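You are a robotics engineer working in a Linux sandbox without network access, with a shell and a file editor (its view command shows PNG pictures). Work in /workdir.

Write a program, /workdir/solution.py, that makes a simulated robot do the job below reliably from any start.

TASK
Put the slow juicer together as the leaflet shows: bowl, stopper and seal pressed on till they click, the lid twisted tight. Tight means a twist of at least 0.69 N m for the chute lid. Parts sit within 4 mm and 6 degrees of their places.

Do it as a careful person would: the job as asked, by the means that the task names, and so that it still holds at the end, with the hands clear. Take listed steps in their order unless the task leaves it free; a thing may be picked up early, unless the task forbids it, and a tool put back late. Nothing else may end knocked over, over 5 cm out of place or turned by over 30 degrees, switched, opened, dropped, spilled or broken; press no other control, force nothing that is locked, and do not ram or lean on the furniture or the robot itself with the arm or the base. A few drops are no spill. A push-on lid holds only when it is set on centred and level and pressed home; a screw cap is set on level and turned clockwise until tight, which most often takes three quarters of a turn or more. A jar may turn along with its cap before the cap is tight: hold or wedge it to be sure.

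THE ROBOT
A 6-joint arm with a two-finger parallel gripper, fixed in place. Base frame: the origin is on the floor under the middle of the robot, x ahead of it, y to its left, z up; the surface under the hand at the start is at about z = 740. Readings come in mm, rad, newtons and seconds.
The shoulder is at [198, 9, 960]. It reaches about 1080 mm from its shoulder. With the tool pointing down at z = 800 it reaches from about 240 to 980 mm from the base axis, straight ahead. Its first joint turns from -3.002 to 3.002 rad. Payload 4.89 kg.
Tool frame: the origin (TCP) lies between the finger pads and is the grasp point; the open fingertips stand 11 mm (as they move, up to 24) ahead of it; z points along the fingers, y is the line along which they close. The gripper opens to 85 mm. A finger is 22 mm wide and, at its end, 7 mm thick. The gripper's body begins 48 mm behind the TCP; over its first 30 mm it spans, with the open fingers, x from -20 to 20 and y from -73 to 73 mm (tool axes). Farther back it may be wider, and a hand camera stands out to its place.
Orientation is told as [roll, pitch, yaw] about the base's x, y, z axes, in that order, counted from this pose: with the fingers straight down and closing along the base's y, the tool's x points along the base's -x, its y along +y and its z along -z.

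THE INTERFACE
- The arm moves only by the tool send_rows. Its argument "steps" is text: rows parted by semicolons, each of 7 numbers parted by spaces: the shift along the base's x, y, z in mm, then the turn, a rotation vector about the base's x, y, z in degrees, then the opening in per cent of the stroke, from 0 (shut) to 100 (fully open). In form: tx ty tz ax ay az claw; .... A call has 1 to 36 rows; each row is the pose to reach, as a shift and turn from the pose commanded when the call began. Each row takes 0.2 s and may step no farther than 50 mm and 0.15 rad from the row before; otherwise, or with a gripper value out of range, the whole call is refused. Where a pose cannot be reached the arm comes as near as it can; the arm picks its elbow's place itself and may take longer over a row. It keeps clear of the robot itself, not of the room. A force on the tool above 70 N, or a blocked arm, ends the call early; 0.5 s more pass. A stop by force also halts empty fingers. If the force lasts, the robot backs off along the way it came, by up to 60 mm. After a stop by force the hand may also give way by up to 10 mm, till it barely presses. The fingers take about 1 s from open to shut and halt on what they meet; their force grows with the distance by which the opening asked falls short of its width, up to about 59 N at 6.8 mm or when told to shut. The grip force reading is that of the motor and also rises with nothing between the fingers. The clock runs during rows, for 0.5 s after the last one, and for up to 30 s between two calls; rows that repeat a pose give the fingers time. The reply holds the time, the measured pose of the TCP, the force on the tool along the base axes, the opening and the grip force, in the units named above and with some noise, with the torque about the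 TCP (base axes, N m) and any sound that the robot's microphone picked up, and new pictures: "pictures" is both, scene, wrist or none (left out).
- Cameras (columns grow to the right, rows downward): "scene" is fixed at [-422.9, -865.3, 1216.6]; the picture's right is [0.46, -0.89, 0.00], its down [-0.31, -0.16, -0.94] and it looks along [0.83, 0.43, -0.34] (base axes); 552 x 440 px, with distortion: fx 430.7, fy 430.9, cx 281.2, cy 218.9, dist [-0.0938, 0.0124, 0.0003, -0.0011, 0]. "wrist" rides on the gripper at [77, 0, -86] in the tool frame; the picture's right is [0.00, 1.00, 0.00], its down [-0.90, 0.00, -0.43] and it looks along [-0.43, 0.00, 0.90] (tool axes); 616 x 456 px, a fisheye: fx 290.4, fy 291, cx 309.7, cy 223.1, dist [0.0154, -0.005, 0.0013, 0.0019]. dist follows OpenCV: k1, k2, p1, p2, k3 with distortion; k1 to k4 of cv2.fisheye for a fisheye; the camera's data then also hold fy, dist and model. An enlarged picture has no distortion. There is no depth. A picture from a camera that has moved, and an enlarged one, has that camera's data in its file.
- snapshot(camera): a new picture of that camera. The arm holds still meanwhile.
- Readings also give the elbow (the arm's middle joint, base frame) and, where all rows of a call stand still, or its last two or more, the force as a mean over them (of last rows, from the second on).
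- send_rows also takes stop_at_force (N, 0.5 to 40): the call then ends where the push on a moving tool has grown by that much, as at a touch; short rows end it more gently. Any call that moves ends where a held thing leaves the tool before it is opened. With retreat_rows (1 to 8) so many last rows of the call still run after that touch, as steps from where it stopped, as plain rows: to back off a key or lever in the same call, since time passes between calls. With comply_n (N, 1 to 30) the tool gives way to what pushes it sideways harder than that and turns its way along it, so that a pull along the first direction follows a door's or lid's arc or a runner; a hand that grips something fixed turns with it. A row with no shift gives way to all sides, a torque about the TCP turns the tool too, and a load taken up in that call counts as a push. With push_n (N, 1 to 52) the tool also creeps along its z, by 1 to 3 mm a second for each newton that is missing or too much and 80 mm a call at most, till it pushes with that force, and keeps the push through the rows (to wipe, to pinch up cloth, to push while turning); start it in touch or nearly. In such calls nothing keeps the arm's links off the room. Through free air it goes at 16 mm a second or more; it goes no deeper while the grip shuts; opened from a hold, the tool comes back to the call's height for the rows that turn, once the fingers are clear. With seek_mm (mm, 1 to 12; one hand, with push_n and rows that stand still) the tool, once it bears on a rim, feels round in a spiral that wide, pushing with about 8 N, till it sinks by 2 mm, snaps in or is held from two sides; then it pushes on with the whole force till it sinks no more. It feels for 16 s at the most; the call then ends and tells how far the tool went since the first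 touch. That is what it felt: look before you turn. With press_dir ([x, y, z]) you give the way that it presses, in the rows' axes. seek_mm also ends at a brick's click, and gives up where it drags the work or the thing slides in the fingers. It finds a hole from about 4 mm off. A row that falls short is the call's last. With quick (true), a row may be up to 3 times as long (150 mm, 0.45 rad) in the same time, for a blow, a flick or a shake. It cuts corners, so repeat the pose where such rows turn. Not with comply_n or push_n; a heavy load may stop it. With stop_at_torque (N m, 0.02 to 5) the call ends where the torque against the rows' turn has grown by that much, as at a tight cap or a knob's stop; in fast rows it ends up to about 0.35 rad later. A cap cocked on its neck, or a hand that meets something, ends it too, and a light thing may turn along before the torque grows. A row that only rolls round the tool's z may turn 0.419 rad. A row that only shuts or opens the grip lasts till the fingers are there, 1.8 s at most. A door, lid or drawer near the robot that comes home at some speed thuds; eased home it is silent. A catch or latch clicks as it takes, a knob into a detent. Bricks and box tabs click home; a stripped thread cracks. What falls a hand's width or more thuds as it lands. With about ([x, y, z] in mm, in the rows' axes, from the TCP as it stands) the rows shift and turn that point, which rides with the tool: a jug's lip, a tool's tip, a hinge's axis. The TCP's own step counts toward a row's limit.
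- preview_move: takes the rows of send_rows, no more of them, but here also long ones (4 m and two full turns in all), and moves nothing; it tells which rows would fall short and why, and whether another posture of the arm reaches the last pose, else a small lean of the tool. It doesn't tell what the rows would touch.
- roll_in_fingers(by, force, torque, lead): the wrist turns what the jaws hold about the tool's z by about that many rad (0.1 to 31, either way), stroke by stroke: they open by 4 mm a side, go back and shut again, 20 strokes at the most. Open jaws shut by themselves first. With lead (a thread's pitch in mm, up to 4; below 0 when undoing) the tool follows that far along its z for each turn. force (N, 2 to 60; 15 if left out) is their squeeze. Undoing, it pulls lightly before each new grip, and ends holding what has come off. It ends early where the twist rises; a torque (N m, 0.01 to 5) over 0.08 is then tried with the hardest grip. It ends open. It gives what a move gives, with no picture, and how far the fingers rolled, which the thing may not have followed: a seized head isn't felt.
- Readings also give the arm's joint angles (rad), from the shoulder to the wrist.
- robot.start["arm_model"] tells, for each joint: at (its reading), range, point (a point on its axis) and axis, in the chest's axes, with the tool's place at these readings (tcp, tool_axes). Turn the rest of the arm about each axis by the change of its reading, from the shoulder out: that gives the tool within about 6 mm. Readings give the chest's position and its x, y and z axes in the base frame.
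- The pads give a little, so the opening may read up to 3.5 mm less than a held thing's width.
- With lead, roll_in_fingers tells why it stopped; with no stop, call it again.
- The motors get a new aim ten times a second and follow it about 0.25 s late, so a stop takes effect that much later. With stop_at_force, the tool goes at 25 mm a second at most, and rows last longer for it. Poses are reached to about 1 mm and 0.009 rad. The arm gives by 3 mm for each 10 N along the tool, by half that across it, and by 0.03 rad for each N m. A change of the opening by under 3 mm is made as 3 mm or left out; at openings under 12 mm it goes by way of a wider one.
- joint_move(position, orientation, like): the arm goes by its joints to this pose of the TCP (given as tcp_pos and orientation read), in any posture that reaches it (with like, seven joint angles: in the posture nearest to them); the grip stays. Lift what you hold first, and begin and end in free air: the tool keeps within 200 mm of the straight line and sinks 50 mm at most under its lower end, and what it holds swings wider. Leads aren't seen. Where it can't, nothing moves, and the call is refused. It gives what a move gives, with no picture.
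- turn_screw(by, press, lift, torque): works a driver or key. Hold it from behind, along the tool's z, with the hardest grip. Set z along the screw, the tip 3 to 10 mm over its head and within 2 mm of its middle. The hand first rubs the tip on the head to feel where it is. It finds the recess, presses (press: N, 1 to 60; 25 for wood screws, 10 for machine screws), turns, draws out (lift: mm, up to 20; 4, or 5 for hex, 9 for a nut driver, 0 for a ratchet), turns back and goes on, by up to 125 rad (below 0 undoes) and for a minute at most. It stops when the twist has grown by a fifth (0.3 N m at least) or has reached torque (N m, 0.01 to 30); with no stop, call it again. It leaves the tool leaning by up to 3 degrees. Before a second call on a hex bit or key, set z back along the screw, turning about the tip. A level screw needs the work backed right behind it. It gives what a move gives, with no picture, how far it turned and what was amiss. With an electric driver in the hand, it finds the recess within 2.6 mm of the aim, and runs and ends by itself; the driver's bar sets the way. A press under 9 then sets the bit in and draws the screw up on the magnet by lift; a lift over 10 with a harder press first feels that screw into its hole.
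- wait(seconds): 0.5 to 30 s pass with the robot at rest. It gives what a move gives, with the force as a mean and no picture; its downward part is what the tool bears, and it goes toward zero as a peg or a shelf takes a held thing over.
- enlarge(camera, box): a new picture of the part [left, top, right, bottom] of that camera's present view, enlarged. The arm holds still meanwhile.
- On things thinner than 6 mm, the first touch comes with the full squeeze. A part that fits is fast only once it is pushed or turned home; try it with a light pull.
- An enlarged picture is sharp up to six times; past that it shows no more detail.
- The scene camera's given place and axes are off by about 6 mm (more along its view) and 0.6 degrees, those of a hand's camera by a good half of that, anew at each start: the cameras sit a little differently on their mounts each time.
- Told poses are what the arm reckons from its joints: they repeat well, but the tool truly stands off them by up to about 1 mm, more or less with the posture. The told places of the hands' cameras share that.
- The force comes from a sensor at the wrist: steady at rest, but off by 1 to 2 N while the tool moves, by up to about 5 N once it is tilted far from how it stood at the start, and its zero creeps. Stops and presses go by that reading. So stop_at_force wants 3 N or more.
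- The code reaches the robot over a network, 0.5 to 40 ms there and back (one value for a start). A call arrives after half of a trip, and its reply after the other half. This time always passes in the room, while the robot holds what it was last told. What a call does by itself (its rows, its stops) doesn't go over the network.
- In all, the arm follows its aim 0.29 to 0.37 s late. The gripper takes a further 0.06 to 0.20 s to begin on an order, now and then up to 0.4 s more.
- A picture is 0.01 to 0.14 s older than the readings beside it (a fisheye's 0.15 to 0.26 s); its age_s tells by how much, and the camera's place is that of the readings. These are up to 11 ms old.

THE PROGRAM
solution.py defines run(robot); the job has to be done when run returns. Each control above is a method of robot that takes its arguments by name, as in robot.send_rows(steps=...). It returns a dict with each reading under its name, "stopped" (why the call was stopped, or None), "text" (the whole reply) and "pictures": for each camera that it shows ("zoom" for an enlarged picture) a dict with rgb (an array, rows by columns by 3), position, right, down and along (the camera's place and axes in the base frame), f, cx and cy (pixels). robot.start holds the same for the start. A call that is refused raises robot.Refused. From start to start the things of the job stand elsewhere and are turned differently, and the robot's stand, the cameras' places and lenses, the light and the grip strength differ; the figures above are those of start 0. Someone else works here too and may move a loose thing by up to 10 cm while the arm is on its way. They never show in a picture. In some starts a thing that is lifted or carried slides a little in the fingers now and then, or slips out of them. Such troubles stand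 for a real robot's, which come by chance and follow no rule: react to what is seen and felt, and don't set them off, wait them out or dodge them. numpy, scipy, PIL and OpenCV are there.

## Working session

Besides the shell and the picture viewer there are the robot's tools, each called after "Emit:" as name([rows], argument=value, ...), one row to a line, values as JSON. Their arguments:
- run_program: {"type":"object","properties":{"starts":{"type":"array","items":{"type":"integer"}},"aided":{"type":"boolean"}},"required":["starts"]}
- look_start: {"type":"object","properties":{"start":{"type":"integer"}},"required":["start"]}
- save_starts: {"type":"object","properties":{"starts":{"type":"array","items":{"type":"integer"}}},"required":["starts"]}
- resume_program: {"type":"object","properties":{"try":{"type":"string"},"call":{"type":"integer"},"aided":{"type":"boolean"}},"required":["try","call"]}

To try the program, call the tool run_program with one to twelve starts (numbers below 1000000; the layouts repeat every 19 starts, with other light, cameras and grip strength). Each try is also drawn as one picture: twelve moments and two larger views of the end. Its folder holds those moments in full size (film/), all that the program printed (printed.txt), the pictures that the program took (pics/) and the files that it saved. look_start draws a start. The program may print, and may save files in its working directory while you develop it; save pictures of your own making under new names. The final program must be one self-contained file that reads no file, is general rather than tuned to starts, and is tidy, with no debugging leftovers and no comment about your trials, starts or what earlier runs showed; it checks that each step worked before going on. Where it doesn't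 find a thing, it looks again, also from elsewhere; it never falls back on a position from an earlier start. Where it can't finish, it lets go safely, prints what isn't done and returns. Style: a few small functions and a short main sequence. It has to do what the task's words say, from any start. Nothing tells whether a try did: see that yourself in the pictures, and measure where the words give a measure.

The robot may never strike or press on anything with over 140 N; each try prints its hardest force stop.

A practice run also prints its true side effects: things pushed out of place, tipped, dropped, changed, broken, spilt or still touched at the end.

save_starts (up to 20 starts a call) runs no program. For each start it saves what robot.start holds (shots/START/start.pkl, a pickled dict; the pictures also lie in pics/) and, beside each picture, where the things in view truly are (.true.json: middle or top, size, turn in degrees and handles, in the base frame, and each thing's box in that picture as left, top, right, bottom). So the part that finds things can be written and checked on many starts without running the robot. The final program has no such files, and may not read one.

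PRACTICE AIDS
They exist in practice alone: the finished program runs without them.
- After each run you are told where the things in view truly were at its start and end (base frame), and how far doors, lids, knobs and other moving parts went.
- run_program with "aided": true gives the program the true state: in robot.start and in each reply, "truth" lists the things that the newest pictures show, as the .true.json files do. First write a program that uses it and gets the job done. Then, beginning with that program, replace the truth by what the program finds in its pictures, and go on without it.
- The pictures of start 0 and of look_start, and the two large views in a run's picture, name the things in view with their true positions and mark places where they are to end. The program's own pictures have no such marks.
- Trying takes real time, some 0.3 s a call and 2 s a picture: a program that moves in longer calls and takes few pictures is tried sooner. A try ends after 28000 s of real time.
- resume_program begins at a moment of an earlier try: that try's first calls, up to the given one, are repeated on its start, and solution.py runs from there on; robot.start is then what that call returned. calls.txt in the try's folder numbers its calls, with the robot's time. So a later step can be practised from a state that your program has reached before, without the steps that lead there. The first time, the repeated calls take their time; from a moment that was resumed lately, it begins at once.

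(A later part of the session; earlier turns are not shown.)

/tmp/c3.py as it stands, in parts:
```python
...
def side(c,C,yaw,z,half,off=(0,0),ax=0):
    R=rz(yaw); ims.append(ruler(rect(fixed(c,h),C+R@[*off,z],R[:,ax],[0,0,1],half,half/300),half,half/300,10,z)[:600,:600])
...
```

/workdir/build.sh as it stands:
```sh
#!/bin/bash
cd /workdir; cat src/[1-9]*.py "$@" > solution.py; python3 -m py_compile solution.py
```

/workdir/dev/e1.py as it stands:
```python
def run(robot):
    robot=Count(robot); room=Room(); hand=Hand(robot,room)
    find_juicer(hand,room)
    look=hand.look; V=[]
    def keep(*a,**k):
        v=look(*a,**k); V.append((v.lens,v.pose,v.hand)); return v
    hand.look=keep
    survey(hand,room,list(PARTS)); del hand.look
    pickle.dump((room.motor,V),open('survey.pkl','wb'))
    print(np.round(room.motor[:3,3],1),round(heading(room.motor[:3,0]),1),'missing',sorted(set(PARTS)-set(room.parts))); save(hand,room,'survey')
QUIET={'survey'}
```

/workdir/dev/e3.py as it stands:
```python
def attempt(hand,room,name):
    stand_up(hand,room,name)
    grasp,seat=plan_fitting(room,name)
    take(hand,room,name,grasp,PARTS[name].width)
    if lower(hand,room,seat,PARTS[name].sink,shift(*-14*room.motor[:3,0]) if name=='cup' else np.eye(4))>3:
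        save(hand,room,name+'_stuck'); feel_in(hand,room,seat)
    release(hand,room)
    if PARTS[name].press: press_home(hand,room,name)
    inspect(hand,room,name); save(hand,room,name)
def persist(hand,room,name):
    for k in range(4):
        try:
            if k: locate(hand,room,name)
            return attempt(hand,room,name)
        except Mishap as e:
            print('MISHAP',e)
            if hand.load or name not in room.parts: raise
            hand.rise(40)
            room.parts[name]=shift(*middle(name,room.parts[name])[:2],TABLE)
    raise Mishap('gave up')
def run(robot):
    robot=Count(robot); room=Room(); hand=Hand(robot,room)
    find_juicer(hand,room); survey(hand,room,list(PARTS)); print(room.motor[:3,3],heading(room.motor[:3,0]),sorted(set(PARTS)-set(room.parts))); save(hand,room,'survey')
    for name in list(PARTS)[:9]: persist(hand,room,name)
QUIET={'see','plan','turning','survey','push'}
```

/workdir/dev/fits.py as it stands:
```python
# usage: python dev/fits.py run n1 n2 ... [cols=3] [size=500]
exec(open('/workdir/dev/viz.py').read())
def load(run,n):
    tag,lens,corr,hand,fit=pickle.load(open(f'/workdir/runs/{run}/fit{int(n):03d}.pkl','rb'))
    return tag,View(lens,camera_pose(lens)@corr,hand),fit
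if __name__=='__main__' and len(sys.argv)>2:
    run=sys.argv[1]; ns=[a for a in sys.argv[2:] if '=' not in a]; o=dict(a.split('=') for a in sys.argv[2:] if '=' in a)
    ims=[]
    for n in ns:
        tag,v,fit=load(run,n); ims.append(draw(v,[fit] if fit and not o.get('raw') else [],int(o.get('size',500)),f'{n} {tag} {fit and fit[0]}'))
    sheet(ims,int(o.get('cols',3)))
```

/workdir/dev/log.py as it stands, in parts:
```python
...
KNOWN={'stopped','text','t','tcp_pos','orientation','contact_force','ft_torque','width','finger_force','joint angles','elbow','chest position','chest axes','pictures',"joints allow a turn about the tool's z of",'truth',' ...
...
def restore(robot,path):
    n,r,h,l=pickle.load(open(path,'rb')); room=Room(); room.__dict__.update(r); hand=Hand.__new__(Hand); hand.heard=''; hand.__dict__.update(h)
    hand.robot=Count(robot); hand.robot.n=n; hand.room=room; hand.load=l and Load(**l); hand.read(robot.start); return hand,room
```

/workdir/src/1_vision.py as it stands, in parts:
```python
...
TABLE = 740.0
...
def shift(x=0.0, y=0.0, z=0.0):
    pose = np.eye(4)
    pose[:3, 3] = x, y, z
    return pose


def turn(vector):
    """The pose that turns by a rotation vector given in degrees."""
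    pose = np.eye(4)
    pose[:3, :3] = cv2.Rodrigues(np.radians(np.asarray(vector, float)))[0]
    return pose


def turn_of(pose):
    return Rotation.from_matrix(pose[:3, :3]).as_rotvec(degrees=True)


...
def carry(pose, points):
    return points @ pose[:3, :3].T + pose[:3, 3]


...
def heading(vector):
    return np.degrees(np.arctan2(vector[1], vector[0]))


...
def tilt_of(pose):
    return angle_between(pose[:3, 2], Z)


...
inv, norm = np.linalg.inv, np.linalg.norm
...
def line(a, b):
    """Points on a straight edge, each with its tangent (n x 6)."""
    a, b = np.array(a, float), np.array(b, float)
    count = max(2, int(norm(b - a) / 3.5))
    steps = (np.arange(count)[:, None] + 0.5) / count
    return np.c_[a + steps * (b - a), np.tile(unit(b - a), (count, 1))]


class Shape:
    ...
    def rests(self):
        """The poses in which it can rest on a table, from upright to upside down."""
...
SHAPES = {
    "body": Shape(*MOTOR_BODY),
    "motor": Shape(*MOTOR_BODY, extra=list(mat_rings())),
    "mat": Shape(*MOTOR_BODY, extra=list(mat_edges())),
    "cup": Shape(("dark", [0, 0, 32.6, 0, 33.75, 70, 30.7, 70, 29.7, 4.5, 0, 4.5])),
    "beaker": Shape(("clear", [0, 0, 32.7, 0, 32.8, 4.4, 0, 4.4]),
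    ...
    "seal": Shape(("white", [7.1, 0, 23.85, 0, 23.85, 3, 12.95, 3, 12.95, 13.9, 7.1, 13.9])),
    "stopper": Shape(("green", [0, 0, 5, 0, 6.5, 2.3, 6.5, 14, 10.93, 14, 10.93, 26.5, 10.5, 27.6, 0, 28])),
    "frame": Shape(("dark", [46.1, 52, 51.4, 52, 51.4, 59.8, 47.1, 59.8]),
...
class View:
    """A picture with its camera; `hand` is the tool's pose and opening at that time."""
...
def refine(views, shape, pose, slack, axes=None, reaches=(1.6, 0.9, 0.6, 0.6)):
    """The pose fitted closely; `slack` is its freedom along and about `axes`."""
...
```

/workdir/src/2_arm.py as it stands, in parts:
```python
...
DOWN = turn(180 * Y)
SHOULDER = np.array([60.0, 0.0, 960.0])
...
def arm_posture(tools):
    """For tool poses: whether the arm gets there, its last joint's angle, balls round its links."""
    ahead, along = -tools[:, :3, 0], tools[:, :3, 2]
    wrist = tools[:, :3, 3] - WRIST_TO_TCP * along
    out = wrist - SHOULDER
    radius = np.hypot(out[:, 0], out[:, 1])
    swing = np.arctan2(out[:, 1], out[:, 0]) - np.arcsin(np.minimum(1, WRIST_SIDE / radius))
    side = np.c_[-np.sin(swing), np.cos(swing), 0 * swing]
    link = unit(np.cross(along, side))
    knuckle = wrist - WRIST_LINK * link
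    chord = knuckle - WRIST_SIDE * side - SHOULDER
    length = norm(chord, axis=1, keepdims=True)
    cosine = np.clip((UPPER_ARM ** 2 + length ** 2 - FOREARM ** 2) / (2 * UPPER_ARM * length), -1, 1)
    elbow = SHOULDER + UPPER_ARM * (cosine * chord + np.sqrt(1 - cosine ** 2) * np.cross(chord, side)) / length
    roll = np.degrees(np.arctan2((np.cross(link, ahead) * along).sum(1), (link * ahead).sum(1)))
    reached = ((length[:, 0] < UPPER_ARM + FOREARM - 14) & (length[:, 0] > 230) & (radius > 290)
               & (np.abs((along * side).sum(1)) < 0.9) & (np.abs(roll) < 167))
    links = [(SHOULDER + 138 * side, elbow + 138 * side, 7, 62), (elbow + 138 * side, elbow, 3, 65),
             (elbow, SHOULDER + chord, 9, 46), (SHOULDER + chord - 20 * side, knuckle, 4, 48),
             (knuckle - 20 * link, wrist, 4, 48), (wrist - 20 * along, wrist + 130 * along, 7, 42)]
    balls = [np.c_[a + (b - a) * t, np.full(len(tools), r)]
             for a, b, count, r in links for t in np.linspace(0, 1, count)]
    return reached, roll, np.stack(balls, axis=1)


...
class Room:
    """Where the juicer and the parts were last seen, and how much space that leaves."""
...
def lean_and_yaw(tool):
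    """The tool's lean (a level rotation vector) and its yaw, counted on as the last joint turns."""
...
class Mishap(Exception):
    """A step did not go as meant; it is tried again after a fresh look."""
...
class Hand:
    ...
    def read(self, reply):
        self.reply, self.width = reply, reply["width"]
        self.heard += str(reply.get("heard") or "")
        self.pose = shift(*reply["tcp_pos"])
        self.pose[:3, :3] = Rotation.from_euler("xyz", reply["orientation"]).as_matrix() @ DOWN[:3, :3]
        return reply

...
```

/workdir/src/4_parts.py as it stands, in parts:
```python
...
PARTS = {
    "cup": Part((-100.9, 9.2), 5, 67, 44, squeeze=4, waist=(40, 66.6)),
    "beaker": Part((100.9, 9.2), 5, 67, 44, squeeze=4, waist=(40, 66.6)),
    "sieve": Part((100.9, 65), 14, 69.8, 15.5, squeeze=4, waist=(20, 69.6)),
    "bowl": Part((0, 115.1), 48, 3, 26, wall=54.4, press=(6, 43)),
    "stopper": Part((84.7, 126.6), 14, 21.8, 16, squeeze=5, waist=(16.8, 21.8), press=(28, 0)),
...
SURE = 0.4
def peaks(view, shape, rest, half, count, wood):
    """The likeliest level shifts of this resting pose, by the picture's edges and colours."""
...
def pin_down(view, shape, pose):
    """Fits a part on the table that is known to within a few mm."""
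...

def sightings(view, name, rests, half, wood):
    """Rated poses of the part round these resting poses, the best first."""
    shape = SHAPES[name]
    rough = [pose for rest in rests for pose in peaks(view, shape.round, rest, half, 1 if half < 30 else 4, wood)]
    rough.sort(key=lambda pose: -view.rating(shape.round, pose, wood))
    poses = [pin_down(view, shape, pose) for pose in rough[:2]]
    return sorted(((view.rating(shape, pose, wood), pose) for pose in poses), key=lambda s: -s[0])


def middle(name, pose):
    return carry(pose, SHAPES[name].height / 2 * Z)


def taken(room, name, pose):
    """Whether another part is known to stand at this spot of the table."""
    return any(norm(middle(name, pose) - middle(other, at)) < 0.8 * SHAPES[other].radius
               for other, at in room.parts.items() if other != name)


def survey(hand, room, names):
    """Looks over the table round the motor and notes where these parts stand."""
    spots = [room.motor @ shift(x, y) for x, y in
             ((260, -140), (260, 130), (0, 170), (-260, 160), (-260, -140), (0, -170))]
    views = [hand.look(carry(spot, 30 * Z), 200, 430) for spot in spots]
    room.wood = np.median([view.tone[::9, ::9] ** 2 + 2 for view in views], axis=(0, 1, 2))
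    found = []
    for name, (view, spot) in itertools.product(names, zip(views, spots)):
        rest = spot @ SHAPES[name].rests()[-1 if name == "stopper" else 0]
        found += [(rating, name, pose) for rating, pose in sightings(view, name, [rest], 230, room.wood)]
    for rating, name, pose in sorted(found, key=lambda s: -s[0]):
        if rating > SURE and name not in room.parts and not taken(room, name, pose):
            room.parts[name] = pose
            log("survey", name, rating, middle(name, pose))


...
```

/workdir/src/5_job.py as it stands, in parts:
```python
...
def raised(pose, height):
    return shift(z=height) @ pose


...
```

Emit:
run_program(starts=[0,1,4,10,11,13,14,16])

```text
start 0: the program ran to its end; ended at 90 s after 28 calls; force stops 0; side effects: none; picture: runs/029_start0/film.png
truly, at the start (base frame, mm): 
truly, at the end (base frame, mm): 
[ 396.2 -508.5  740. ] -135.0 missing ['stopper']
== checkpoint survey call 28 t 89.8

start 1: the program ran to its end; ended at 89 s after 28 calls; force stops 0; side effects: none; picture: runs/029_start1/film.png
truly, at the start (base frame, mm): 
truly, at the end (base frame, mm): 
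[ 536.8 -438.2  740. ] -135.1 missing ['stopper']
== checkpoint survey call 28 t 88.9

start 4: the program ran to its end; ended at 98 s after 29 calls; force stops 0; side effects: none; picture: runs/029_start4/film.png
truly, at the start (base frame, mm): juice beaker middle [271.0, -563.0, 775.0], turned -120.0 degrees; pulp cup middle [646.0, -120.0, 775.0], turned -19.0 degrees; froth sieve middle [384.0, -466.0, 754.0], turned -138.0 degrees; wiper frame middle [409.0, -635.0, 770.0], turned -130.0 degrees; strainer basket middle [481.0, -760.0, 776.0], turned -11.0 degrees; auger middle [536.0, -295.0, 770.0], turned -58.0 degrees; hopper middle [704.0, -566.0, 762.0], turned 77.0 degrees; pusher middle [595.0, -656.0, 785.0], turned -159.0 degrees; juicer bowl middle [726.0, -289.0, 766.0], turned 141.0 degrees; spout stopper middle [420.0, -386.0, 754.0], turned 17.0 degrees; shaft seal middle [332.0, -394.0, 747.0], turned -153.0 degrees; chute lid middle [935.0, -543.0, 789.0], turned 78.0 degrees
truly, at the end (base frame, mm): juice beaker middle [271.0, -563.0, 775.0], turned -120.0 degrees; pulp cup middle [646.0, -120.0, 775.0], turned -19.0 degrees; froth sieve middle [384.0, -466.0, 754.0], turned -138.0 degrees; wiper frame middle [409.0, -635.0, 770.0], turned -130.0 degrees; strainer basket middle [481.0, -760.0, 776.0], turned -11.0 degrees; auger middle [536.0, -295.0, 770.0], turned -58.0 degrees; hopper middle [704.0, -566.0, 762.0], turned 77.0 degrees; pusher middle [595.0, -656.0, 785.0], turned -159.0 degrees; juicer bowl middle [726.0, -289.0, 766.0], turned 141.0 degrees; spout stopper middle [420.0, -386.0, 754.0], turned 17.0 degrees; shaft seal middle [332.0, -394.0, 747.0], turned -153.0 degrees; chute lid middle [935.0, -543.0,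 789.0], turned 78.0 degrees; juicer motor middle [573.0, -474.0, 821.0], turned -135.0 degrees
[ 571.9 -473.3  740. ] -135.0 missing ['stopper']
== checkpoint survey call 29 t 98.3

start 10: the program ran to its end; ended at 90 s after 28 calls; force stops 0; side effects: none; picture: runs/029_start10/film.png
truly, at the start (base frame, mm): 
truly, at the end (base frame, mm): 
[ 466.7 -438.9  740. ] -135.2 missing ['stopper']
== checkpoint survey call 28 t 90.4

start 11: the program ran to its end; ended at 94 s after 28 calls; force stops 0; side effects: none; picture: runs/029_start11/film.png
truly, at the start (base frame, mm): 
truly, at the end (base frame, mm): 
[ 537.5 -367.5  740. ] -135.0 missing ['stopper']
== checkpoint survey call 28 t 93.8

start 13: the program ran to its end; ended at 91 s after 28 calls; force stops 0; side effects: none; picture: runs/029_start13/film.png
truly, at the start (base frame, mm): 
truly, at the end (base frame, mm): 
[ 608.3 -508.5  740. ] -135.0 missing ['stopper']
== checkpoint survey call 28 t 90.9

start 14: the program ran to its end; ended at 89 s after 28 calls; force stops 0; side effects: none; picture: runs/029_start14/film.png
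truly, at the start (base frame, mm): 
truly, at the end (base frame, mm): 
[ 466.5 -509.1  740. ] -134.9 missing ['stopper']
== checkpoint survey call 28 t 89.0

start 16: the program ran to its end; ended at 90 s after 28 calls; force stops 0; side effects: none; picture: runs/029_start16/film.png
truly, at the start (base frame, mm): 
truly, at the end (base frame, mm): 
[ 572.6 -544.5  740. ] -135.1 missing ['stopper']
== checkpoint survey call 28 t 89.7
```

```bash
cd /workdir; python3 - <<'E'
exec(open('dev/viz.py').read())
for n,s in SHAPES.items(): print(n,[(round(tilt_of(p)),round(p[2,3],1)) for p in s.rests()])
E
```

```text
body [(0, np.float64(-8.0)), (91, np.float64(58.0)), (180, np.float64(120.8))]
motor [(0, np.float64(-8.0)), (91, np.float64(58.0)), (180, np.float64(120.8))]
mat [(0, np.float64(-8.0)), (91, np.float64(58.0)), (180, np.float64(120.8))]
cup [(0, np.float64(0.0)), (89, np.float64(32.6)), (180, np.float64(70.0))]
beaker [(0, np.float64(0.0)), (89, np.float64(32.7)), (180, np.float64(70.0))]
sieve [(0, np.float64(0.0)), (180, np.float64(28.0))]
bowl [(0, np.float64(0.0)), (91, np.float64(56.0)), (180, np.float64(51.1))]
seal [(0, np.float64(0.0)), (180, np.float64(13.9))]
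stopper [(0, np.float64(0.0)), (90, np.float64(10.9))]
frame [(0, np.float64(0.0)), (90, np.float64(51.4)), (180, np.float64(59.8))]
basket [(0, np.float64(0.0)), (80, np.float64(34.1)), (180, np.float64(73.0))]
auger [(0, np.float64(0.0)), (106, np.float64(25.4)), (180, np.float64(59.3))]
lid [(0, np.float64(0.0)), (90, np.float64(60.2)), (125, np.float64(72.6)), (180, np.float64(97.0))]
hopper [(0, np.float64(0.0)), (60, np.float64(22.5)), (180, np.float64(44.0))]
pusher [(0, np.float64(0.0)), (84, np.float64(17.6)), (180, np.float64(87.5))]
```

```bash
cd /workdir; sed -i 's/10.93, 26.5, 10.5, 27.6, 0, 28\]/10.93, 26.5, 10.5, 27.6, 4, 28, 0, 28]/' src/1_vision.py
cat > dev/sv.py <<'E'
exec(open('/workdir/dev/viz.py').read())
def log(*a,**k): L.append(a)
class H:
    def look(s,*a,**k): return View(*V.pop(0))
for run in sys.argv[1:]:
    room=Room(); room.motor,V=pickle.load(open(f'{run}/survey.pkl','rb')); L=[]; t=time.time()
    survey(H(),room,list(PARTS)); d={a[1]:a[2] for a in L}
    print(run[-11:],' '.join(f'{n[:4]} {d.get(n,0):.2f}' for n in PARTS),f'{time.time()-t:.0f}s')
E
python dev/sv.py runs/029_start*
python3 - <<'E'
p='/workdir/dev/e3.py'; s=open(p).read()
a=s.index('def run(')
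s=s[:a]+'''def run(robot):
    hand,room=restore(robot,'/workdir/runs/028_start4/ck_bowl.pkl'); room.parts['stopper']=shift(420,-386,TABLE)@SHAPES['stopper'].rests()[-1]
    for name in list(PARTS)[4:9]: persist(hand,room,name)
QUIET={'see','plan','turning','survey','push'}
'''
open(p,'w').write(s)
E
./build.sh dev/log.py dev/e3.py
```

```text
/029_start0 cup 0.86 beak 0.85 siev 0.96 bowl 0.88 stop 0.75 seal 0.94 fram 0.71 bask 0.81 auge 0.69 lid 0.67 hopp 0.95 push 0.77 26s
/029_start1 cup 0.93 beak 0.79 siev 0.94 bowl 0.85 stop 0.70 seal 0.98 fram 0.73 bask 0.76 auge 0.62 lid 0.56 hopp 0.94 push 0.67 25s
029_start10 cup 0.89 beak 0.86 siev 0.92 bowl 0.85 stop 0.74 seal 0.93 fram 0.71 bask 0.81 auge 0.58 lid 0.65 hopp 0.93 push 0.80 26s
029_start11 cup 0.94 beak 0.72 siev 0.92 bowl 0.86 stop 0.69 seal 0.96 fram 0.80 bask 0.84 auge 0.71 lid 0.63 hopp 0.96 push 0.79 26s
029_start13 cup 0.94 beak 0.78 siev 0.95 bowl 0.85 stop 0.82 seal 0.97 fram 0.78 bask 0.79 auge 0.63 lid 0.61 hopp 0.94 push 0.65 26s
029_start14 cup 0.88 beak 0.78 siev 0.91 bowl 0.89 stop 0.82 seal 0.94 fram 0.78 bask 0.82 auge 0.64 lid 0.59 hopp 0.95 push 0.72 24s
029_start16 cup 0.91 beak 0.66 siev 0.92 bowl 0.70 stop 0.81 seal 0.96 fram 0.70 bask 0.77 auge 0.47 lid 0.52 hopp 0.91 push 0.62 22s
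/029_start4 cup 0.92 beak 0.72 siev 0.90 bowl 0.68 stop 0.79 seal 0.92 fram 0.68 bask 0.75 auge 0.62 lid 0.55 hopp 0.88 push 0.71 24s
```

Emit:
resume_program(try="028_start4", call=125)

```text
start 4: the program crashed; ended at 385 s after 72 calls; force stops 0; side effects: none; picture: runs/030_start4/film.png
truly, at the start (base frame, mm): juice beaker middle [271.0, -563.0, 775.0], turned -120.0 degrees; pulp cup middle [646.0, -120.0, 775.0], turned -19.0 degrees; froth sieve middle [384.0, -466.0, 754.0], turned -138.0 degrees; wiper frame middle [409.0, -635.0, 770.0], turned -130.0 degrees; strainer basket middle [481.0, -760.0, 776.0], turned -11.0 degrees; auger middle [536.0, -295.0, 770.0], turned -58.0 degrees; hopper middle [704.0, -566.0, 762.0], turned 77.0 degrees; pusher middle [595.0, -656.0, 785.0], turned -159.0 degrees; juicer bowl middle [726.0, -289.0, 766.0], turned 141.0 degrees; spout stopper middle [420.0, -386.0, 754.0], turned 17.0 degrees; shaft seal middle [332.0, -394.0, 747.0], turned -153.0 degrees; chute lid middle [935.0, -543.0, 789.0], turned 78.0 degrees
truly, at the end (base frame, mm): 
grip stopper 21.2 14.2 [-2.8, -0.8, -0.8]
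gauge stopper 0.79 [0.11, 0.02, 0.13] [-0.0, 0.0, -0.0] 21.2 #2
gauge stopper 0.69 [0.12, 0.03, -0.18] [0.08, -0.07, 0.05] 21.2 #3
lowered [0.09, 0.41, 0.02] [1.6, 0.2, 2.7] True
locate stopper 0.72 [418.34, -387.84, 750.93] 90.0 #4
grip stopper 21.2 14.8 [-4.3, 0.9, -0.5]
gauge stopper 0.62 [-0.62, -0.09, -0.52] [0.04, 0.01, -0.05] 21.2 #7
gauge stopper 0.58 [-0.15, -0.06, 0.23] [-0.04, -0.02, 0.01] 21.2 #8
   ! 159 send_rows 331.0 None {'out of reach, approached as far as the arm can': "row 1 (row 1: the arm would meet the robot's body; short by 9.0 mm and 0.0 rad)"}
   ! 160 send_rows 332.1 None {'out of reach, approached as far as the arm can': "row 2 (row 2: the arm would meet the robot's body; short by 4.0 mm and 0.0 rad)"}
lowered [0.08, -0.44, 19.12] [1.7, -0.2, 1.8] False
locate stopper 0.75 [398.63, -375.87, 750.93] 90.0 #9
grip stopper 21.2 14.4 [1.9, -0.2, 1.1]
gauge stopper 0.55 [-0.14, -0.08, 0.1] [-0.04, 0.0, -0.06] 21.2 #12
   ! 178 send_rows 359.6 stopped in row 5: the held thing left the tool; the commanded pose is now the measured one {}
MISHAP the stopper has left the fingers
locate stopper 0.78 [392.55, -366.71, 754.0] 0.0 #13
MISHAP the stopper is not where it was
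locate stopper 0.75 [392.39, -366.13, 754.0] 0.0 #15
MISHAP the stopper is not where it was
locate stopper 0.72 [392.32, -365.54, 754.0] 0.0 #18
MISHAP the stopper is not where it was
Traceback (most recent call last):
  File "solution.py", line 1100, in run
    for name in list(PARTS)[4:9]: persist(hand,room,name)
                                  ~~~~~~~^^^^^^^^^^^^^^^^
  File "solution.py", line 1097, in persist
    raise Mishap('gave up')
<run_path>.Mishap: gave up
```

```bash
cd /workdir; python dev/fits.py 030_start4 9 12 13 14 15 16 17 19 cols=4 size=420; python - <<'E'
exec(open('dev/fits.py').read().split("if __name__")[0])
for n in (7,8,12,14,16,17):
    tag,v,fit=load('030_start4',n); print(n,tag,np.round(v.hand[0][:3,3]),np.round(lean_and_yaw(v.hand[0])),np.round(fit[1][:3,3],1),round(tilt_of(fit[1])))
E
```

```text
7 gauge [ 427. -402.  766.] [ 35.  20. -60.] [ 411.8 -376.4  751.7] 90
8 gauge [ 410. -375.  789.] [-43. -25. -60.] [ 417.6 -387.5  759.2] 1
12 gauge [ 389. -364.  767.] [-26. -23. -49.] [ 407.6 -385.6  750.2] 89
14 see [ 392. -367.  850.] [ -0.  -0. -60.] [ 390.6 -361.5  740. ] 0
16 see [ 392. -366.  850.] [  0.  -0. -60.] [ 390.1 -361.6  740. ] 0
17 see [ 390. -362.  781.] [ -0.  -0. -60.] [ 390.1 -359.5  740. ] 0
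```

View /workdir/pics/g.png

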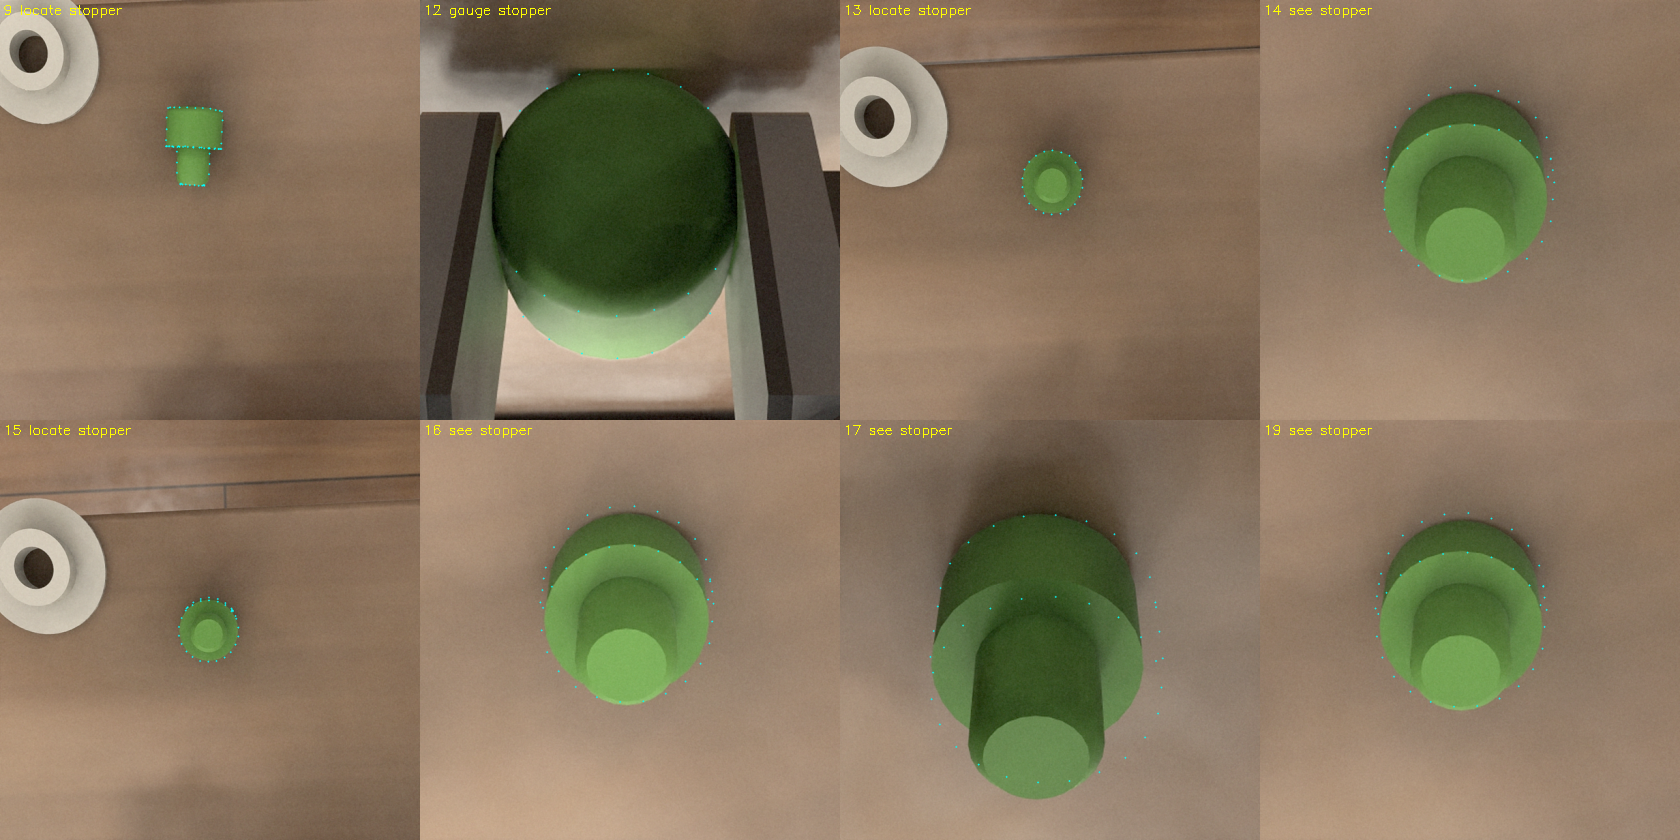

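```bash
cd /workdir; cat > dev/e4.py <<'E'
def run(robot):
    hand,room=restore(robot,'/workdir/runs/028_start4/ck_bowl.pkl')
    def rows(P): return "; ".join(" ".join(f"{v:.2f}" for v in [*(p[:3,3]-hand.pose[:3,3]),*turn_of(p@inv(hand.pose)),50]) for p in P)
    g=lambda x,y,z,a,b,c: shift(x,y,z)@turn([a,b,0])@turn(c*Z)@DOWN
    import time
    for P in ([g(410,-375,850,-43,-25,-60),g(410,-375,765,-43,-25,-60)],[g(410,-375,850,0,0,-60)]):
        t=time.time(); r=robot.preview_move(steps=rows(P)); print({k:v for k,v in r.items() if k not in KNOWN or k in('text','stopped')},time.time()-t)
    rng=np.random.default_rng(0); D=[]
    for i in range(500):
        a=np.radians(rng.uniform(-100,10)); r=rng.uniform(330,620); l=rng.uniform(0,60); d=a+np.radians(rng.uniform(-90,90))
        p=g(r*np.cos(a),r*np.sin(a),rng.uniform(760,900),l*np.sin(d),-l*np.cos(d),np.degrees(a)+rng.uniform(-120,120))
        if not arm_posture(p[None])[0][0]: continue
        try: D.append((p,robot.preview_move(steps=rows([raised(p,80),p]))['text']))
        except robot.Refused as e: print(e)
    pickle.dump(D,open('prev.pkl','wb')); print(len(D))
E
./build.sh dev/log.py dev/e4.py
```

```text
(no output)
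```

Emit:
resume_program(try="028_start4", call=125)

```text
start 4: the program ran to its end; ended at 282 s after 325 calls; force stops 0; side effects: none; picture: runs/031_start4/film.png
truly, at the start (base frame, mm): juice beaker middle [271.0, -563.0, 775.0], turned -120.0 degrees; pulp cup middle [646.0, -120.0, 775.0], turned -19.0 degrees; froth sieve middle [384.0, -466.0, 754.0], turned -138.0 degrees; wiper frame middle [409.0, -635.0, 770.0], turned -130.0 degrees; strainer basket middle [481.0, -760.0, 776.0], turned -11.0 degrees; auger middle [536.0, -295.0, 770.0], turned -58.0 degrees; hopper middle [704.0, -566.0, 762.0], turned 77.0 degrees; pusher middle [595.0, -656.0, 785.0], turned -159.0 degrees; juicer bowl middle [726.0, -289.0, 766.0], turned 141.0 degrees; spout stopper middle [420.0, -386.0, 754.0], turned 17.0 degrees; shaft seal middle [332.0, -394.0, 747.0], turned -153.0 degrees; chute lid middle [935.0, -543.0, 789.0], turned 78.0 degrees
truly, at the end (base frame, mm): juice beaker middle [501.0, -545.0, 784.0], turned -13.0 degrees; pulp cup middle [643.0, -403.0, 784.0], turned -154.0 degrees; froth sieve middle [501.0, -546.0, 819.0], turned -175.0 degrees; wiper frame middle [409.0, -635.0, 770.0], turned -130.0 degrees; strainer basket middle [481.0, -760.0, 776.0], turned -11.0 degrees; auger middle [536.0, -295.0, 770.0], turned -58.0 degrees; hopper middle [704.0, -566.0, 762.0], turned 77.0 degrees; pusher middle [595.0, -656.0, 785.0], turned -159.0 degrees; juicer bowl middle [572.0, -475.0, 881.0], turned -135.0 degrees; spout stopper middle [420.0, -386.0, 754.0], turned 17.0 degrees; shaft seal middle [332.0, -394.0, 747.0], turned -153.0 degrees; chute lid middle [935.0, -543.0, 789.0], turned 78.0 degrees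; juicer motor middle [573.0, -474.0, 821.0], turned -135.0 degrees; leaflet middle [720.0, -811.0, 873.0], turned -135.0 degrees
{'stopped': None, 'text': "would fall short: row 2 (row 2: the arm would meet the robot's body; short by 24.0 mm and 0.0 rad; no clear posture reaches the last pose from here; it does with the tool turned by [-0.087, 0.14, -0.192] rad about the base axes)", 'would fall short': "row 2 (row 2: the arm would meet the robot's body; short by 24.0 mm and 0.0 rad; no clear posture reaches the last pose from here; it does with the tool turned by [-0.087, 0.14, -0.192] rad about the base axes)"} 0.09639358520507812
{'stopped': None, 'text': 'every row is in reach', 'every row is in reach': ''} 0.06898713111877441
323
```

```bash
cd /workdir; python - <<'E'
exec(open('dev/viz.py').read())
import re,collections
D=pickle.load(open('runs/031_start4/prev.pkl','rb'))
P=np.array([p for p,t in D]); kind=[re.sub(r'.*row \d: ([^;]*);.*',r'\1',t)[:60] if 'short' in t else 'ok' for p,t in D]
print(collections.Counter(kind))
_,roll,B=arm_posture(P)
im=np.full((700,1400,3),255,np.uint8)
for b,k,p in zip(B,kind,P):
    c=(0,160,0) if k=='ok' else (0,0,255) if 'body' in k else (255,0,0)
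    kn=b[22,:3]; cv2.circle(im,(int(np.hypot(*kn[:2])*1.2),int(700-(kn[2]-700)*1.2)),3,c,-1)
    wr=b[26,:3]; cv2.circle(im,(700+int(np.hypot(*wr[:2])*1.2),int(700-(wr[2]-700)*1.2)),3,c,-1)
    if k!='ok': print(k[-14:],np.round(kn),np.round(b[18,:3]),np.round(wr),np.round(p[:3,3]),np.round(lean_and_yaw(p)))
for r in range(0,600,100):
    for o in (0,700): cv2.line(im,(o+int(r*1.2),0),(o+int(r*1.2),700),(200,200,200))
    cv2.line(im,(0,700-int(r*1.2)),(1400,700-int(r*1.2)),(200,200,200))
cv2.imwrite('pics/g.png',im)
E
```

```text
Counter({'ok': 240, "the arm would meet the robot's body": 72, 'joint 6 at its end (1 is at the shoulder)': 11})
 the shoulder) [ 511.   39. 1139.] [ 483.  -92. 1139.] [ 609.   18. 1139.] [610.  21. 897.] [  1.  -0. 112.]
e robot's body [ -55. -440.  986.] [-169. -370.  986.] [-107. -524.  971.] [  68. -608.  827.] [ -23.  -48. -148.]
 the shoulder) [ 436.  -67. 1030.] [ 367. -182. 1030.] [ 519. -117. 1055.] [ 585. -122.  822.] [ -1. -16.  92.]
e robot's body [ -15. -331. 1035.] [-123. -252. 1035.] [ -74. -412. 1040.] [ -67. -431.  798.] [ -4.  -2. -50.]
e robot's body [   8. -382. 1063.] [-110. -319. 1063.] [ -39. -470. 1065.] [   2. -498.  828.] [ -7. -10.  27.]
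 the shoulder) [ 437. -129. 1106.] [ 354. -233. 1106.] [ 515. -191. 1114.] [ 548. -179.  875.] [ 3. -8. 98.]
e robot's body [ 318. -138.  820.] [ 207. -214.  820.] [ 347. -180.  906.] [ 424. -375.  784.] [-56. -22. -67.]
e robot's body [ -61. -318. 1029.] [-158. -225. 1029.] [-124. -383.  985.] [  37. -419.  808.] [ -10.  -42. -148.]
e robot's body [  59. -352.  945.] [ -65. -300.  945.] [  21. -443.  961.] [ 147. -527.  772.] [ -21.  -32. -110.]
e robot's body [  -9. -261. 1049.] [-105. -166. 1049.] [ -78. -330. 1025.] [   2. -331.  797.] [ -0. -19. -10.]
e robot's body [  -8. -282. 1025.] [-109. -194. 1025.] [ -73. -357. 1027.] [  79. -494.  897.] [-38. -43. -63.]
e robot's body [  57. -274.  904.] [ -59. -208.  904.] [  14. -351.  951.] [ 105. -504.  787.] [ -41.  -24. -170.]
e robot's body [  66. -322.  883.] [ -57. -269.  883.] [  40. -382.  959.] [ -25. -554.  801.] [ -46.   18. -146.]
e robot's body [ -55. -374. 1131.] [-162. -293. 1131.] [-116. -454. 1123.] [ -71. -465.  886.] [ -3. -11.  12.]
e robot's body [ -70. -325. 1028.] [-166. -231. 1028.] [-140. -396. 1016.] [  -6. -499.  842.] [ -27.  -35. -179.]
e robot's body [ -72. -317. 1005.] [-165. -222. 1005.] [-138. -383. 1040.] [ -87. -532.  856.] [-38. -13. -79.]
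e robot's body [ -50. -247. 1107.] [-129. -139. 1107.] [-120. -299. 1058.] [  40. -353.  885.] [-14. -42. -81.]
e robot's body [   6. -279. 1083.] [ -98. -194. 1083.] [ -57. -355. 1066.] [  47. -393.  851.] [  -9.  -26. -137.]
e robot's body [  32. -408.  970.] [ -91. -356.  970.] [  -6. -498.  949.] [ 164. -529.  779.] [ -8. -45. -13.]
 the shoulder) [462.  50. 997.] [433. -81. 997.] [ 559.   28. 1003.] [589.  94. 773.] [ 16.  -7. 108.]
e robot's body [  86. -302.  898.] [ -39. -253.  898.] [  59. -370.  967.] [  -7. -521.  790.] [ -39.   17. -113.]
e robot's body [ -84. -263. 1020.] [-160. -153. 1020.] [-157. -314.  975.] [   2. -400.  814.] [-23. -42. -14.]
e robot's body [ -27. -473. 1065.] [-147. -413. 1065.] [ -69. -557. 1031.] [  89. -562.  848.] [  -1.  -41. -147.]
e robot's body [  50. -315.  983.] [ -69. -254.  983.] [   5. -403. 1000.] [ -11. -441.  762.] [ -9.   4. -13.]
e robot's body [  34. -318. 1075.] [ -83. -252. 1075.] [ -16. -405. 1079.] [ -32. -406.  837.] [  -0.    4. -170.]
e robot's body [  35. -346. 1055.] [ -84. -286. 1055.] [ -10. -435. 1051.] [  73. -468.  826.] [ -8. -20. -68.]
e robot's body [  20. -409. 1107.] [-102. -353. 1107.] [ -22. -499. 1125.] [  31. -566.  898.] [-16. -13. -38.]
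e robot's body [ -91. -354. 1040.] [-188. -262. 1040.] [-159. -426. 1031.] [ -80. -473.  807.] [-11. -19. -61.]
e robot's body [  40. -299. 1012.] [ -75. -232. 1012.] [ -10. -385. 1019.] [ -29. -393.  777.] [  -2.    5. -125.]
e robot's body [ -36. -288. 1083.] [-131. -193. 1083.] [ -85. -337. 1010.] [ 120. -351.  882.] [ -4. -58. -77.]
e robot's body [-172. -441.  978.] [-270. -349.  978.] [-232. -504.  929.] [ -58. -542.  765.] [-10. -46. -21.]
e robot's body [ -82. -370. 1098.] [-184. -282. 1098.] [-141. -438. 1055.] [  21. -469.  879.] [ -8. -42.  26.]
e robot's body [  -4. -268. 1037.] [-103. -177. 1037.] [ -67. -336. 1073.] [ -74. -442.  855.] [ -26.    2. -183.]
e robot's body [  77. -290. 1140.] [ -46. -235. 1140.] [  36. -381. 1141.] [  38. -384.  899.] [  -1.   -1. -182.]
e robot's body [ -27. -469. 1033.] [-146. -409. 1033.] [ -70. -554. 1001.] [  80. -557.  811.] [ -1. -38. -99.]
e robot's body [   3. -428. 1005.] [-117. -370. 1005.] [ -40. -518. 1005.] [ -43. -519.  763.] [ -0.   1. -77.]
e robot's body [ -12. -389. 1024.] [-128. -322. 1024.] [ -62. -476. 1027.] [ 105. -578.  884.] [ -28.  -46. -127.]
e robot's body [ 103. -301. 1009.] [ -25. -259. 1009.] [  79. -375. 1073.] [  -7. -506.  888.] [ -34.   22. -174.]
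 the shoulder) [ 313. -158. 1039.] [ 198. -227. 1039.] [ 365. -243. 1040.] [ 366. -245.  798.] [-0. -0. 85.]
 the shoulder) [ 340.  -63. 1009.] [ 253. -165. 1009.] [ 416. -127.  999.] [452. -51. 772.] [ 18.  -9. 106.]
e robot's body [-164. -427. 1113.] [-261. -334. 1113.] [-230. -496. 1082.] [ -91. -543.  890.] [ -12.  -36. -118.]
e robot's body [  60. -272.  981.] [ -57. -206.  981.] [  14. -354. 1016.] [  18. -451.  795.] [ -24.   -1. -129.]
e robot's body [ -14. -401. 1015.] [-130. -335. 1015.] [ -63. -487. 1030.] [ -28. -547.  799.] [-15.  -8. -11.]
e robot's body [  18. -397. 1058.] [-103. -339. 1058.] [ -26. -487. 1060.] [ -27. -491.  818.] [  -1.    0. -193.]
e robot's body [  30. -408. 1053.] [ -93. -355. 1053.] [  -9. -499. 1054.] [  -8. -500.  812.] [  -0.   -0. -148.]
e robot's body [ -41. -384.  998.] [-152. -308.  998.] [ -98. -466.  996.] [   4. -529.  785.] [ -15.  -25. -166.]
e robot's body [ -20. -455. 1037.] [-140. -395. 1037.] [ -63. -540. 1067.] [ -82. -612.  836.] [ -17.    4. -148.]
e robot's body [ -46. -310. 1003.] [-144. -218. 1003.] [ -96. -364.  935.] [  85. -334.  778.] [  8. -49.  11.]
 the shoulder) [ 442.  -53. 1066.] [ 379. -171. 1066.] [ 529. -100. 1079.] [ 512. -194.  857.] [-23.   4.  90.]
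e robot's body [  34. -313. 1005.] [ -82. -246. 1005.] [ -16. -400. 1002.] [   9. -406.  761.] [  -1.   -6. -125.]
e robot's body [  93. -280.  871.] [ -31. -230.  871.] [  71. -335.  952.] [ -13. -511.  809.] [ -49.   23. -148.]
 the shoulder) [ 461.  -13. 1058.] [ 412. -138. 1058.] [ 554.  -50. 1057.] [564. -17. 817.] [ 8. -2. 98.]
e robot's body [  10. -504. 1096.] [-115. -456. 1096.] [ -25. -597. 1101.] [  -9. -615.  860.] [ -4.  -4. -29.]
e robot's body [ 103. -291. 1039.] [ -24. -248. 1039.] [  71. -385. 1051.] [  88. -423.  813.] [  -9.   -4. -189.]
e robot's body [  23. -311. 1082.] [ -90. -240. 1082.] [ -30. -396. 1087.] [   3. -429.  849.] [ -8.  -8. -88.]
e robot's body [ -43. -511. 1061.] [-163. -452. 1061.] [ -87. -601. 1062.] [ -87. -604.  820.] [  -1.    0. -155.]
e robot's body [-114. -328. 1112.] [-202. -226. 1112.] [-184. -389. 1075.] [ -37. -449.  892.] [ -15.  -38. -123.]
e robot's body [  25. -372.  907.] [ -95. -313.  907.] [ -15. -453.  951.] [  88. -595.  784.] [-38. -27. -96.]
e robot's body [ -68. -422. 1037.] [-178. -346. 1037.] [-123. -502. 1058.] [ -67. -599.  844.] [ -24.  -14. -177.]
e robot's body [  45. -286. 1040.] [ -70. -217. 1040.] [  -6. -370. 1056.] [   2. -419.  819.] [ -12.   -2. -124.]
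e robot's body [ -15. -311. 1097.] [-120. -227. 1097.] [ -77. -388. 1113.] [ -68. -444.  878.] [-13.  -2. -40.]
e robot's body [  80. -281.  980.] [ -42. -225.  980.] [  44. -362. 1025.] [  29. -474.  812.] [-28.   4. -42.]
e robot's body [  85. -286.  907.] [ -39. -234.  907.] [  59. -347.  982.] [ -25. -508.  823.] [ -43.   23. -140.]
e robot's body [  51. -286.  988.] [ -65. -219.  988.] [   2. -372.  990.] [ 115. -442.  788.] [-18. -28.  13.]
 the shoulder) [374.  -4. 995.] [ 315. -125.  995.] [ 463.  -48. 1009.] [494. -59. 769.] [ -3.  -7. 105.]
 the shoulder) [ 460.  -52. 1005.] [ 400. -172. 1005.] [540. -93. 962.] [530.  73. 786.] [ 43.   3. 104.]
e robot's body [ -19. -406. 1119.] [-135. -339. 1119.] [ -69. -492. 1119.] [  -9. -527.  887.] [ -8. -14. -85.]
e robot's body [  68. -318. 1077.] [ -55. -265. 1077.] [  36. -390. 1016.] [ 236. -364.  882.] [  8. -56. -15.]
e robot's body [ -24. -310. 1032.] [-127. -225. 1032.] [ -88. -387. 1042.] [ -39. -458.  816.] [-17. -12. -98.]
e robot's body [  26. -399. 1078.] [ -96. -344. 1078.] [ -15. -490. 1085.] [  46. -537.  856.] [-11. -15. -51.]
e robot's body [ -53. -348. 1026.] [-157. -262. 1026.] [-111. -417. 1070.] [ -83. -561.  877.] [ -36.   -7. -168.]
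e robot's body [  27. -298.  956.] [ -86. -225.  956.] [  -7. -350. 1034.] [ -83. -525.  884.] [-48.  20. -21.]
e robot's body [  54. -249. 1098.] [ -57. -174. 1098.] [  -2. -331. 1106.] [ -22. -341.  865.] [ -2.   5. -54.]
e robot's body [  48. -278. 1042.] [ -67. -209. 1042.] [  -2. -361. 1068.] [  52. -461.  854.] [ -25.  -13. -109.]
e robot's body [ -16. -427.  977.] [-134. -364.  977.] [ -61. -512. 1005.] [ -70. -583.  774.] [ -17.    2. -183.]
 the shoulder) [322. 127. 905.] [319.  -7. 905.] [411. 125. 951.] [501. -10. 771.] [-35. -23. 108.]
e robot's body [  35. -291. 1029.] [ -78. -220. 1029.] [ -18. -376. 1022.] [  74. -414.  802.] [  -9.  -23. -162.]
e robot's body [  54. -271.  982.] [ -61. -202.  982.] [   6. -352. 1014.] [ -57. -405.  786.] [ -13.   15. -151.]
e robot's body [ -73. -328.  955.] [-169. -235.  955.] [-135. -392. 1000.] [ -74. -564.  841.] [-46. -16.  12.]
e robot's body [ -75. -368. 1003.] [-177. -282. 1003.] [-137. -442.  976.] [  28. -523.  819.] [ -22.  -44. -155.]
e robot's body [  47. -440. 1068.] [ -79. -395. 1068.] [  14. -534. 1073.] [  88. -570.  845.] [  -9.  -18. -149.]
e robot's body [ -17. -376. 1019.] [-130. -305. 1019.] [ -69. -460. 1002.] [   8. -460.  772.] [ -0. -19. -82.]
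e robot's body [  74. -273. 1046.] [ -46. -213. 1046.] [  35. -351.  997.] [ 223. -350.  845.] [  0. -51. -86.]
```

```bash
cd /workdir; python - <<'E'
exec(open('dev/viz.py').read())
D=pickle.load(open('runs/031_start4/prev.pkl','rb'))
P=np.array([p for p,t in D]); kind=np.array(['body' if 'body' in t else 'j6' if 'joint 6' in t else 'ok' for p,t in D])
_,roll,B=arm_posture(P); side=B[:,0,:3]-SHOULDER; swing=np.degrees(np.arctan2(-side[:,0],side[:,1]))
print('ok swing min',np.sort(swing[kind=='ok'])[:5].round(),'body swing max',np.sort(swing[kind=='body'])[-6:].round())
print('j6 roll',np.sort(roll[kind=='j6']).round(),'ok',np.sort(roll[kind=='ok'])[[0,1,2,3,-4,-3,-2,-1]].round())
m=(swing>-100)&(kind!='j6'); f=B[:,18,:3]
for k,b in sorted(zip(kind[m],f[m]),key=lambda t:norm(t[1]-[60,0,800]))[:8]: print(k,b.round(),round(norm(b-[60,0,800])))
E
```

```text
ok swing min [-110. -110. -110. -109. -109.] body swing max [-111. -111. -109. -109. -108.  -55.]
j6 roll [-148. -144. -139. -136. -131. -124. -121. -120. -120. -119. -117.] ok [-156. -148. -138. -131.  104.  106.  106.  108.]
ok [299. -17. 889.] 256
body [ 207. -214.  820.] 261
ok [ 150. -218.  949.] 278
ok [  82. -248.  929.] 281
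ok [  14. -272.  859.] 282
ok [324. -49. 890.] 283
ok [ 145. -214.  965.] 284
ok [ 142. -227.  949.] 284
```

```bash
cd /workdir; python3 - <<'E'
p='src/2_arm.py'; s=open(p).read()
s=s.replace('''               & (np.abs((along * side).sum(1)) < 0.9) & (np.abs(roll) < 167))''','''               & (np.abs((along * side).sum(1)) < 0.9) & (np.abs(roll) < 167)
               & (swing > np.radians(-105)) & (norm(chord + 200 * Z, axis=1) > 300))''')
open(p,'w').write(s)
p='src/4_parts.py'; s=open(p).read()
a=s.index('def sightings('); b=s.index('def middle(')
s=s[:a]+'''def sightings(view, name, rests, half, wood):
    """Rated poses of the part round these resting poses, two for each way to rest, the best first."""
    shape, found = SHAPES[name], []
    for _, alike in itertools.groupby(rests, lambda rest: round(tilt_of(rest))):
        rough = [pose for rest in alike for pose in peaks(view, shape.round, rest, half, 1 if half < 30 else 4, wood)]
        rough.sort(key=lambda pose: -view.rating(shape.round, pose, wood))
        found += [pin_down(view, shape, pose) for pose in rough[:2]]
    return sorted(((view.rating(shape, pose, wood), pose) for pose in found), key=lambda s: -s[0])


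'''+s[b:]
a=s.index('def survey(')
s=s[:a]+'''def table_spots(room):
    return [room.motor @ shift(x, y) for x, y in
            ((260, -140), (260, 130), (0, 170), (-260, 160), (-260, -140), (0, -170))]


def survey(hand, room):
    """Looks over the table round the motor and notes where the parts stand."""
    views = [hand.look(carry(spot, 30 * Z), 200, 430) for spot in table_spots(room)]
    room.wood = np.median([view.tone[::9, ::9] ** 2 + 2 for view in views], axis=(0, 1, 2))
    found = []
    for name, (view, spot) in itertools.product(PARTS, zip(views, table_spots(room))):
        rest = spot @ SHAPES[name].rests()[-1 if name == "stopper" else 0]
        found += [(rating, name, pose) for rating, pose in sightings(view, name, [rest], 230, room.wood)]
    for rating, name, pose in sorted(found, key=lambda s: -s[0]):
        if rating > SURE and name not in room.parts and not taken(room, name, pose):
            room.parts[name] = pose
            log("survey", name, rating, middle(name, pose))


def all_rests(name, spot):
    """Every way in which the part can rest on the table at this spot."""
    return [shift(*spot[:2], TABLE) @ turn(yaw * Z) @ rest for rest in SHAPES[name].rests()
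            for yaw in (np.arange(0, 360, 15) if abs(rest[2, 2]) < 0.9 else [0])]


def two_views(hand, spot, radius, distance):
    """Slanted pictures of a spot from two sides."""
    first = hand.look(spot, radius, distance, heading(-hand.pose[:3, 0]), -20)
    aside = -80 if arm_posture(hand.pose[None])[1][0] < 0 else 80
    return [first, hand.look(spot, radius, distance, heading(-hand.pose[:3, 0]) + aside, -20)]


def seen_resting(hand, room, name, spot):
    """Whether the part rests on the table near this spot, in whatever way; notes its pose."""
    shape, spot = SHAPES[name], np.r_[spot[:2], TABLE + SHAPES[name].height / 2]
    views = two_views(hand, spot, 55 + shape.radius, 170 + shape.radius)
    poses = [refine(views, shape, pose, [4, 4, 0, 0, 0, 2], shift(*pose[:3, 3])) for view in views
             for _, pose in sightings(view, name, all_rests(name, spot), 35, room.wood)[:4]]
    ratings = [np.mean([view.rating(shape, pose, room.wood) for view in views]) for pose in poses]
    pose = poses[np.argmax(ratings)]
    log("resting", name, np.sort(ratings)[::-1], middle(name, pose), tilt_of(pose), view=views[0], fit=(name, pose))
    log("resting#", view=views[1], fit=(name, pose))
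    if max(ratings) > SURE and not taken(room, name, pose):
        room.parts[name] = pose
    return name in room.parts


def locate(hand, room, name):
    """Looks for the part where it was last seen, then round there, then all over the table."""
    last = [middle(name, room.parts.pop(name))] if name in room.parts else []
    if last and seen_resting(hand, room, name, last[0]):
        return
    for spot in last + [pose[:3, 3] for pose in table_spots(room)]:
        view = hand.look(np.r_[spot[:2], TABLE + 30], 200, 400)
        for rating, pose in sightings(view, name, all_rests(name, spot), 180, room.wood)[:2]:
            log("wide", name, rating, middle(name, pose), tilt_of(pose), view=view, fit=(name, pose))
            if (rating > 0.75 * SURE and not taken(room, name, pose)
                    and seen_resting(hand, room, name, middle(name, pose))):
                return
    raise Mishap(f"the {name} is not found")
'''
open(p,'w').write(s)
p='dev/e3.py'; s=open(p).read()
s=s.replace("            room.parts[name]=shift(*middle(name,room.parts[name])[:2],TABLE)\n","").replace("'push'}","'push','resting#'}")
open(p,'w').write(s)
E
sed -i 's/survey(hand,room,list(PARTS))/survey(hand,room)/; s/survey(H(),room,list(PARTS))/survey(H(),room)/' dev/e1.py dev/sv.py
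./build.sh dev/log.py dev/e3.py
```

```text
(no output)
```

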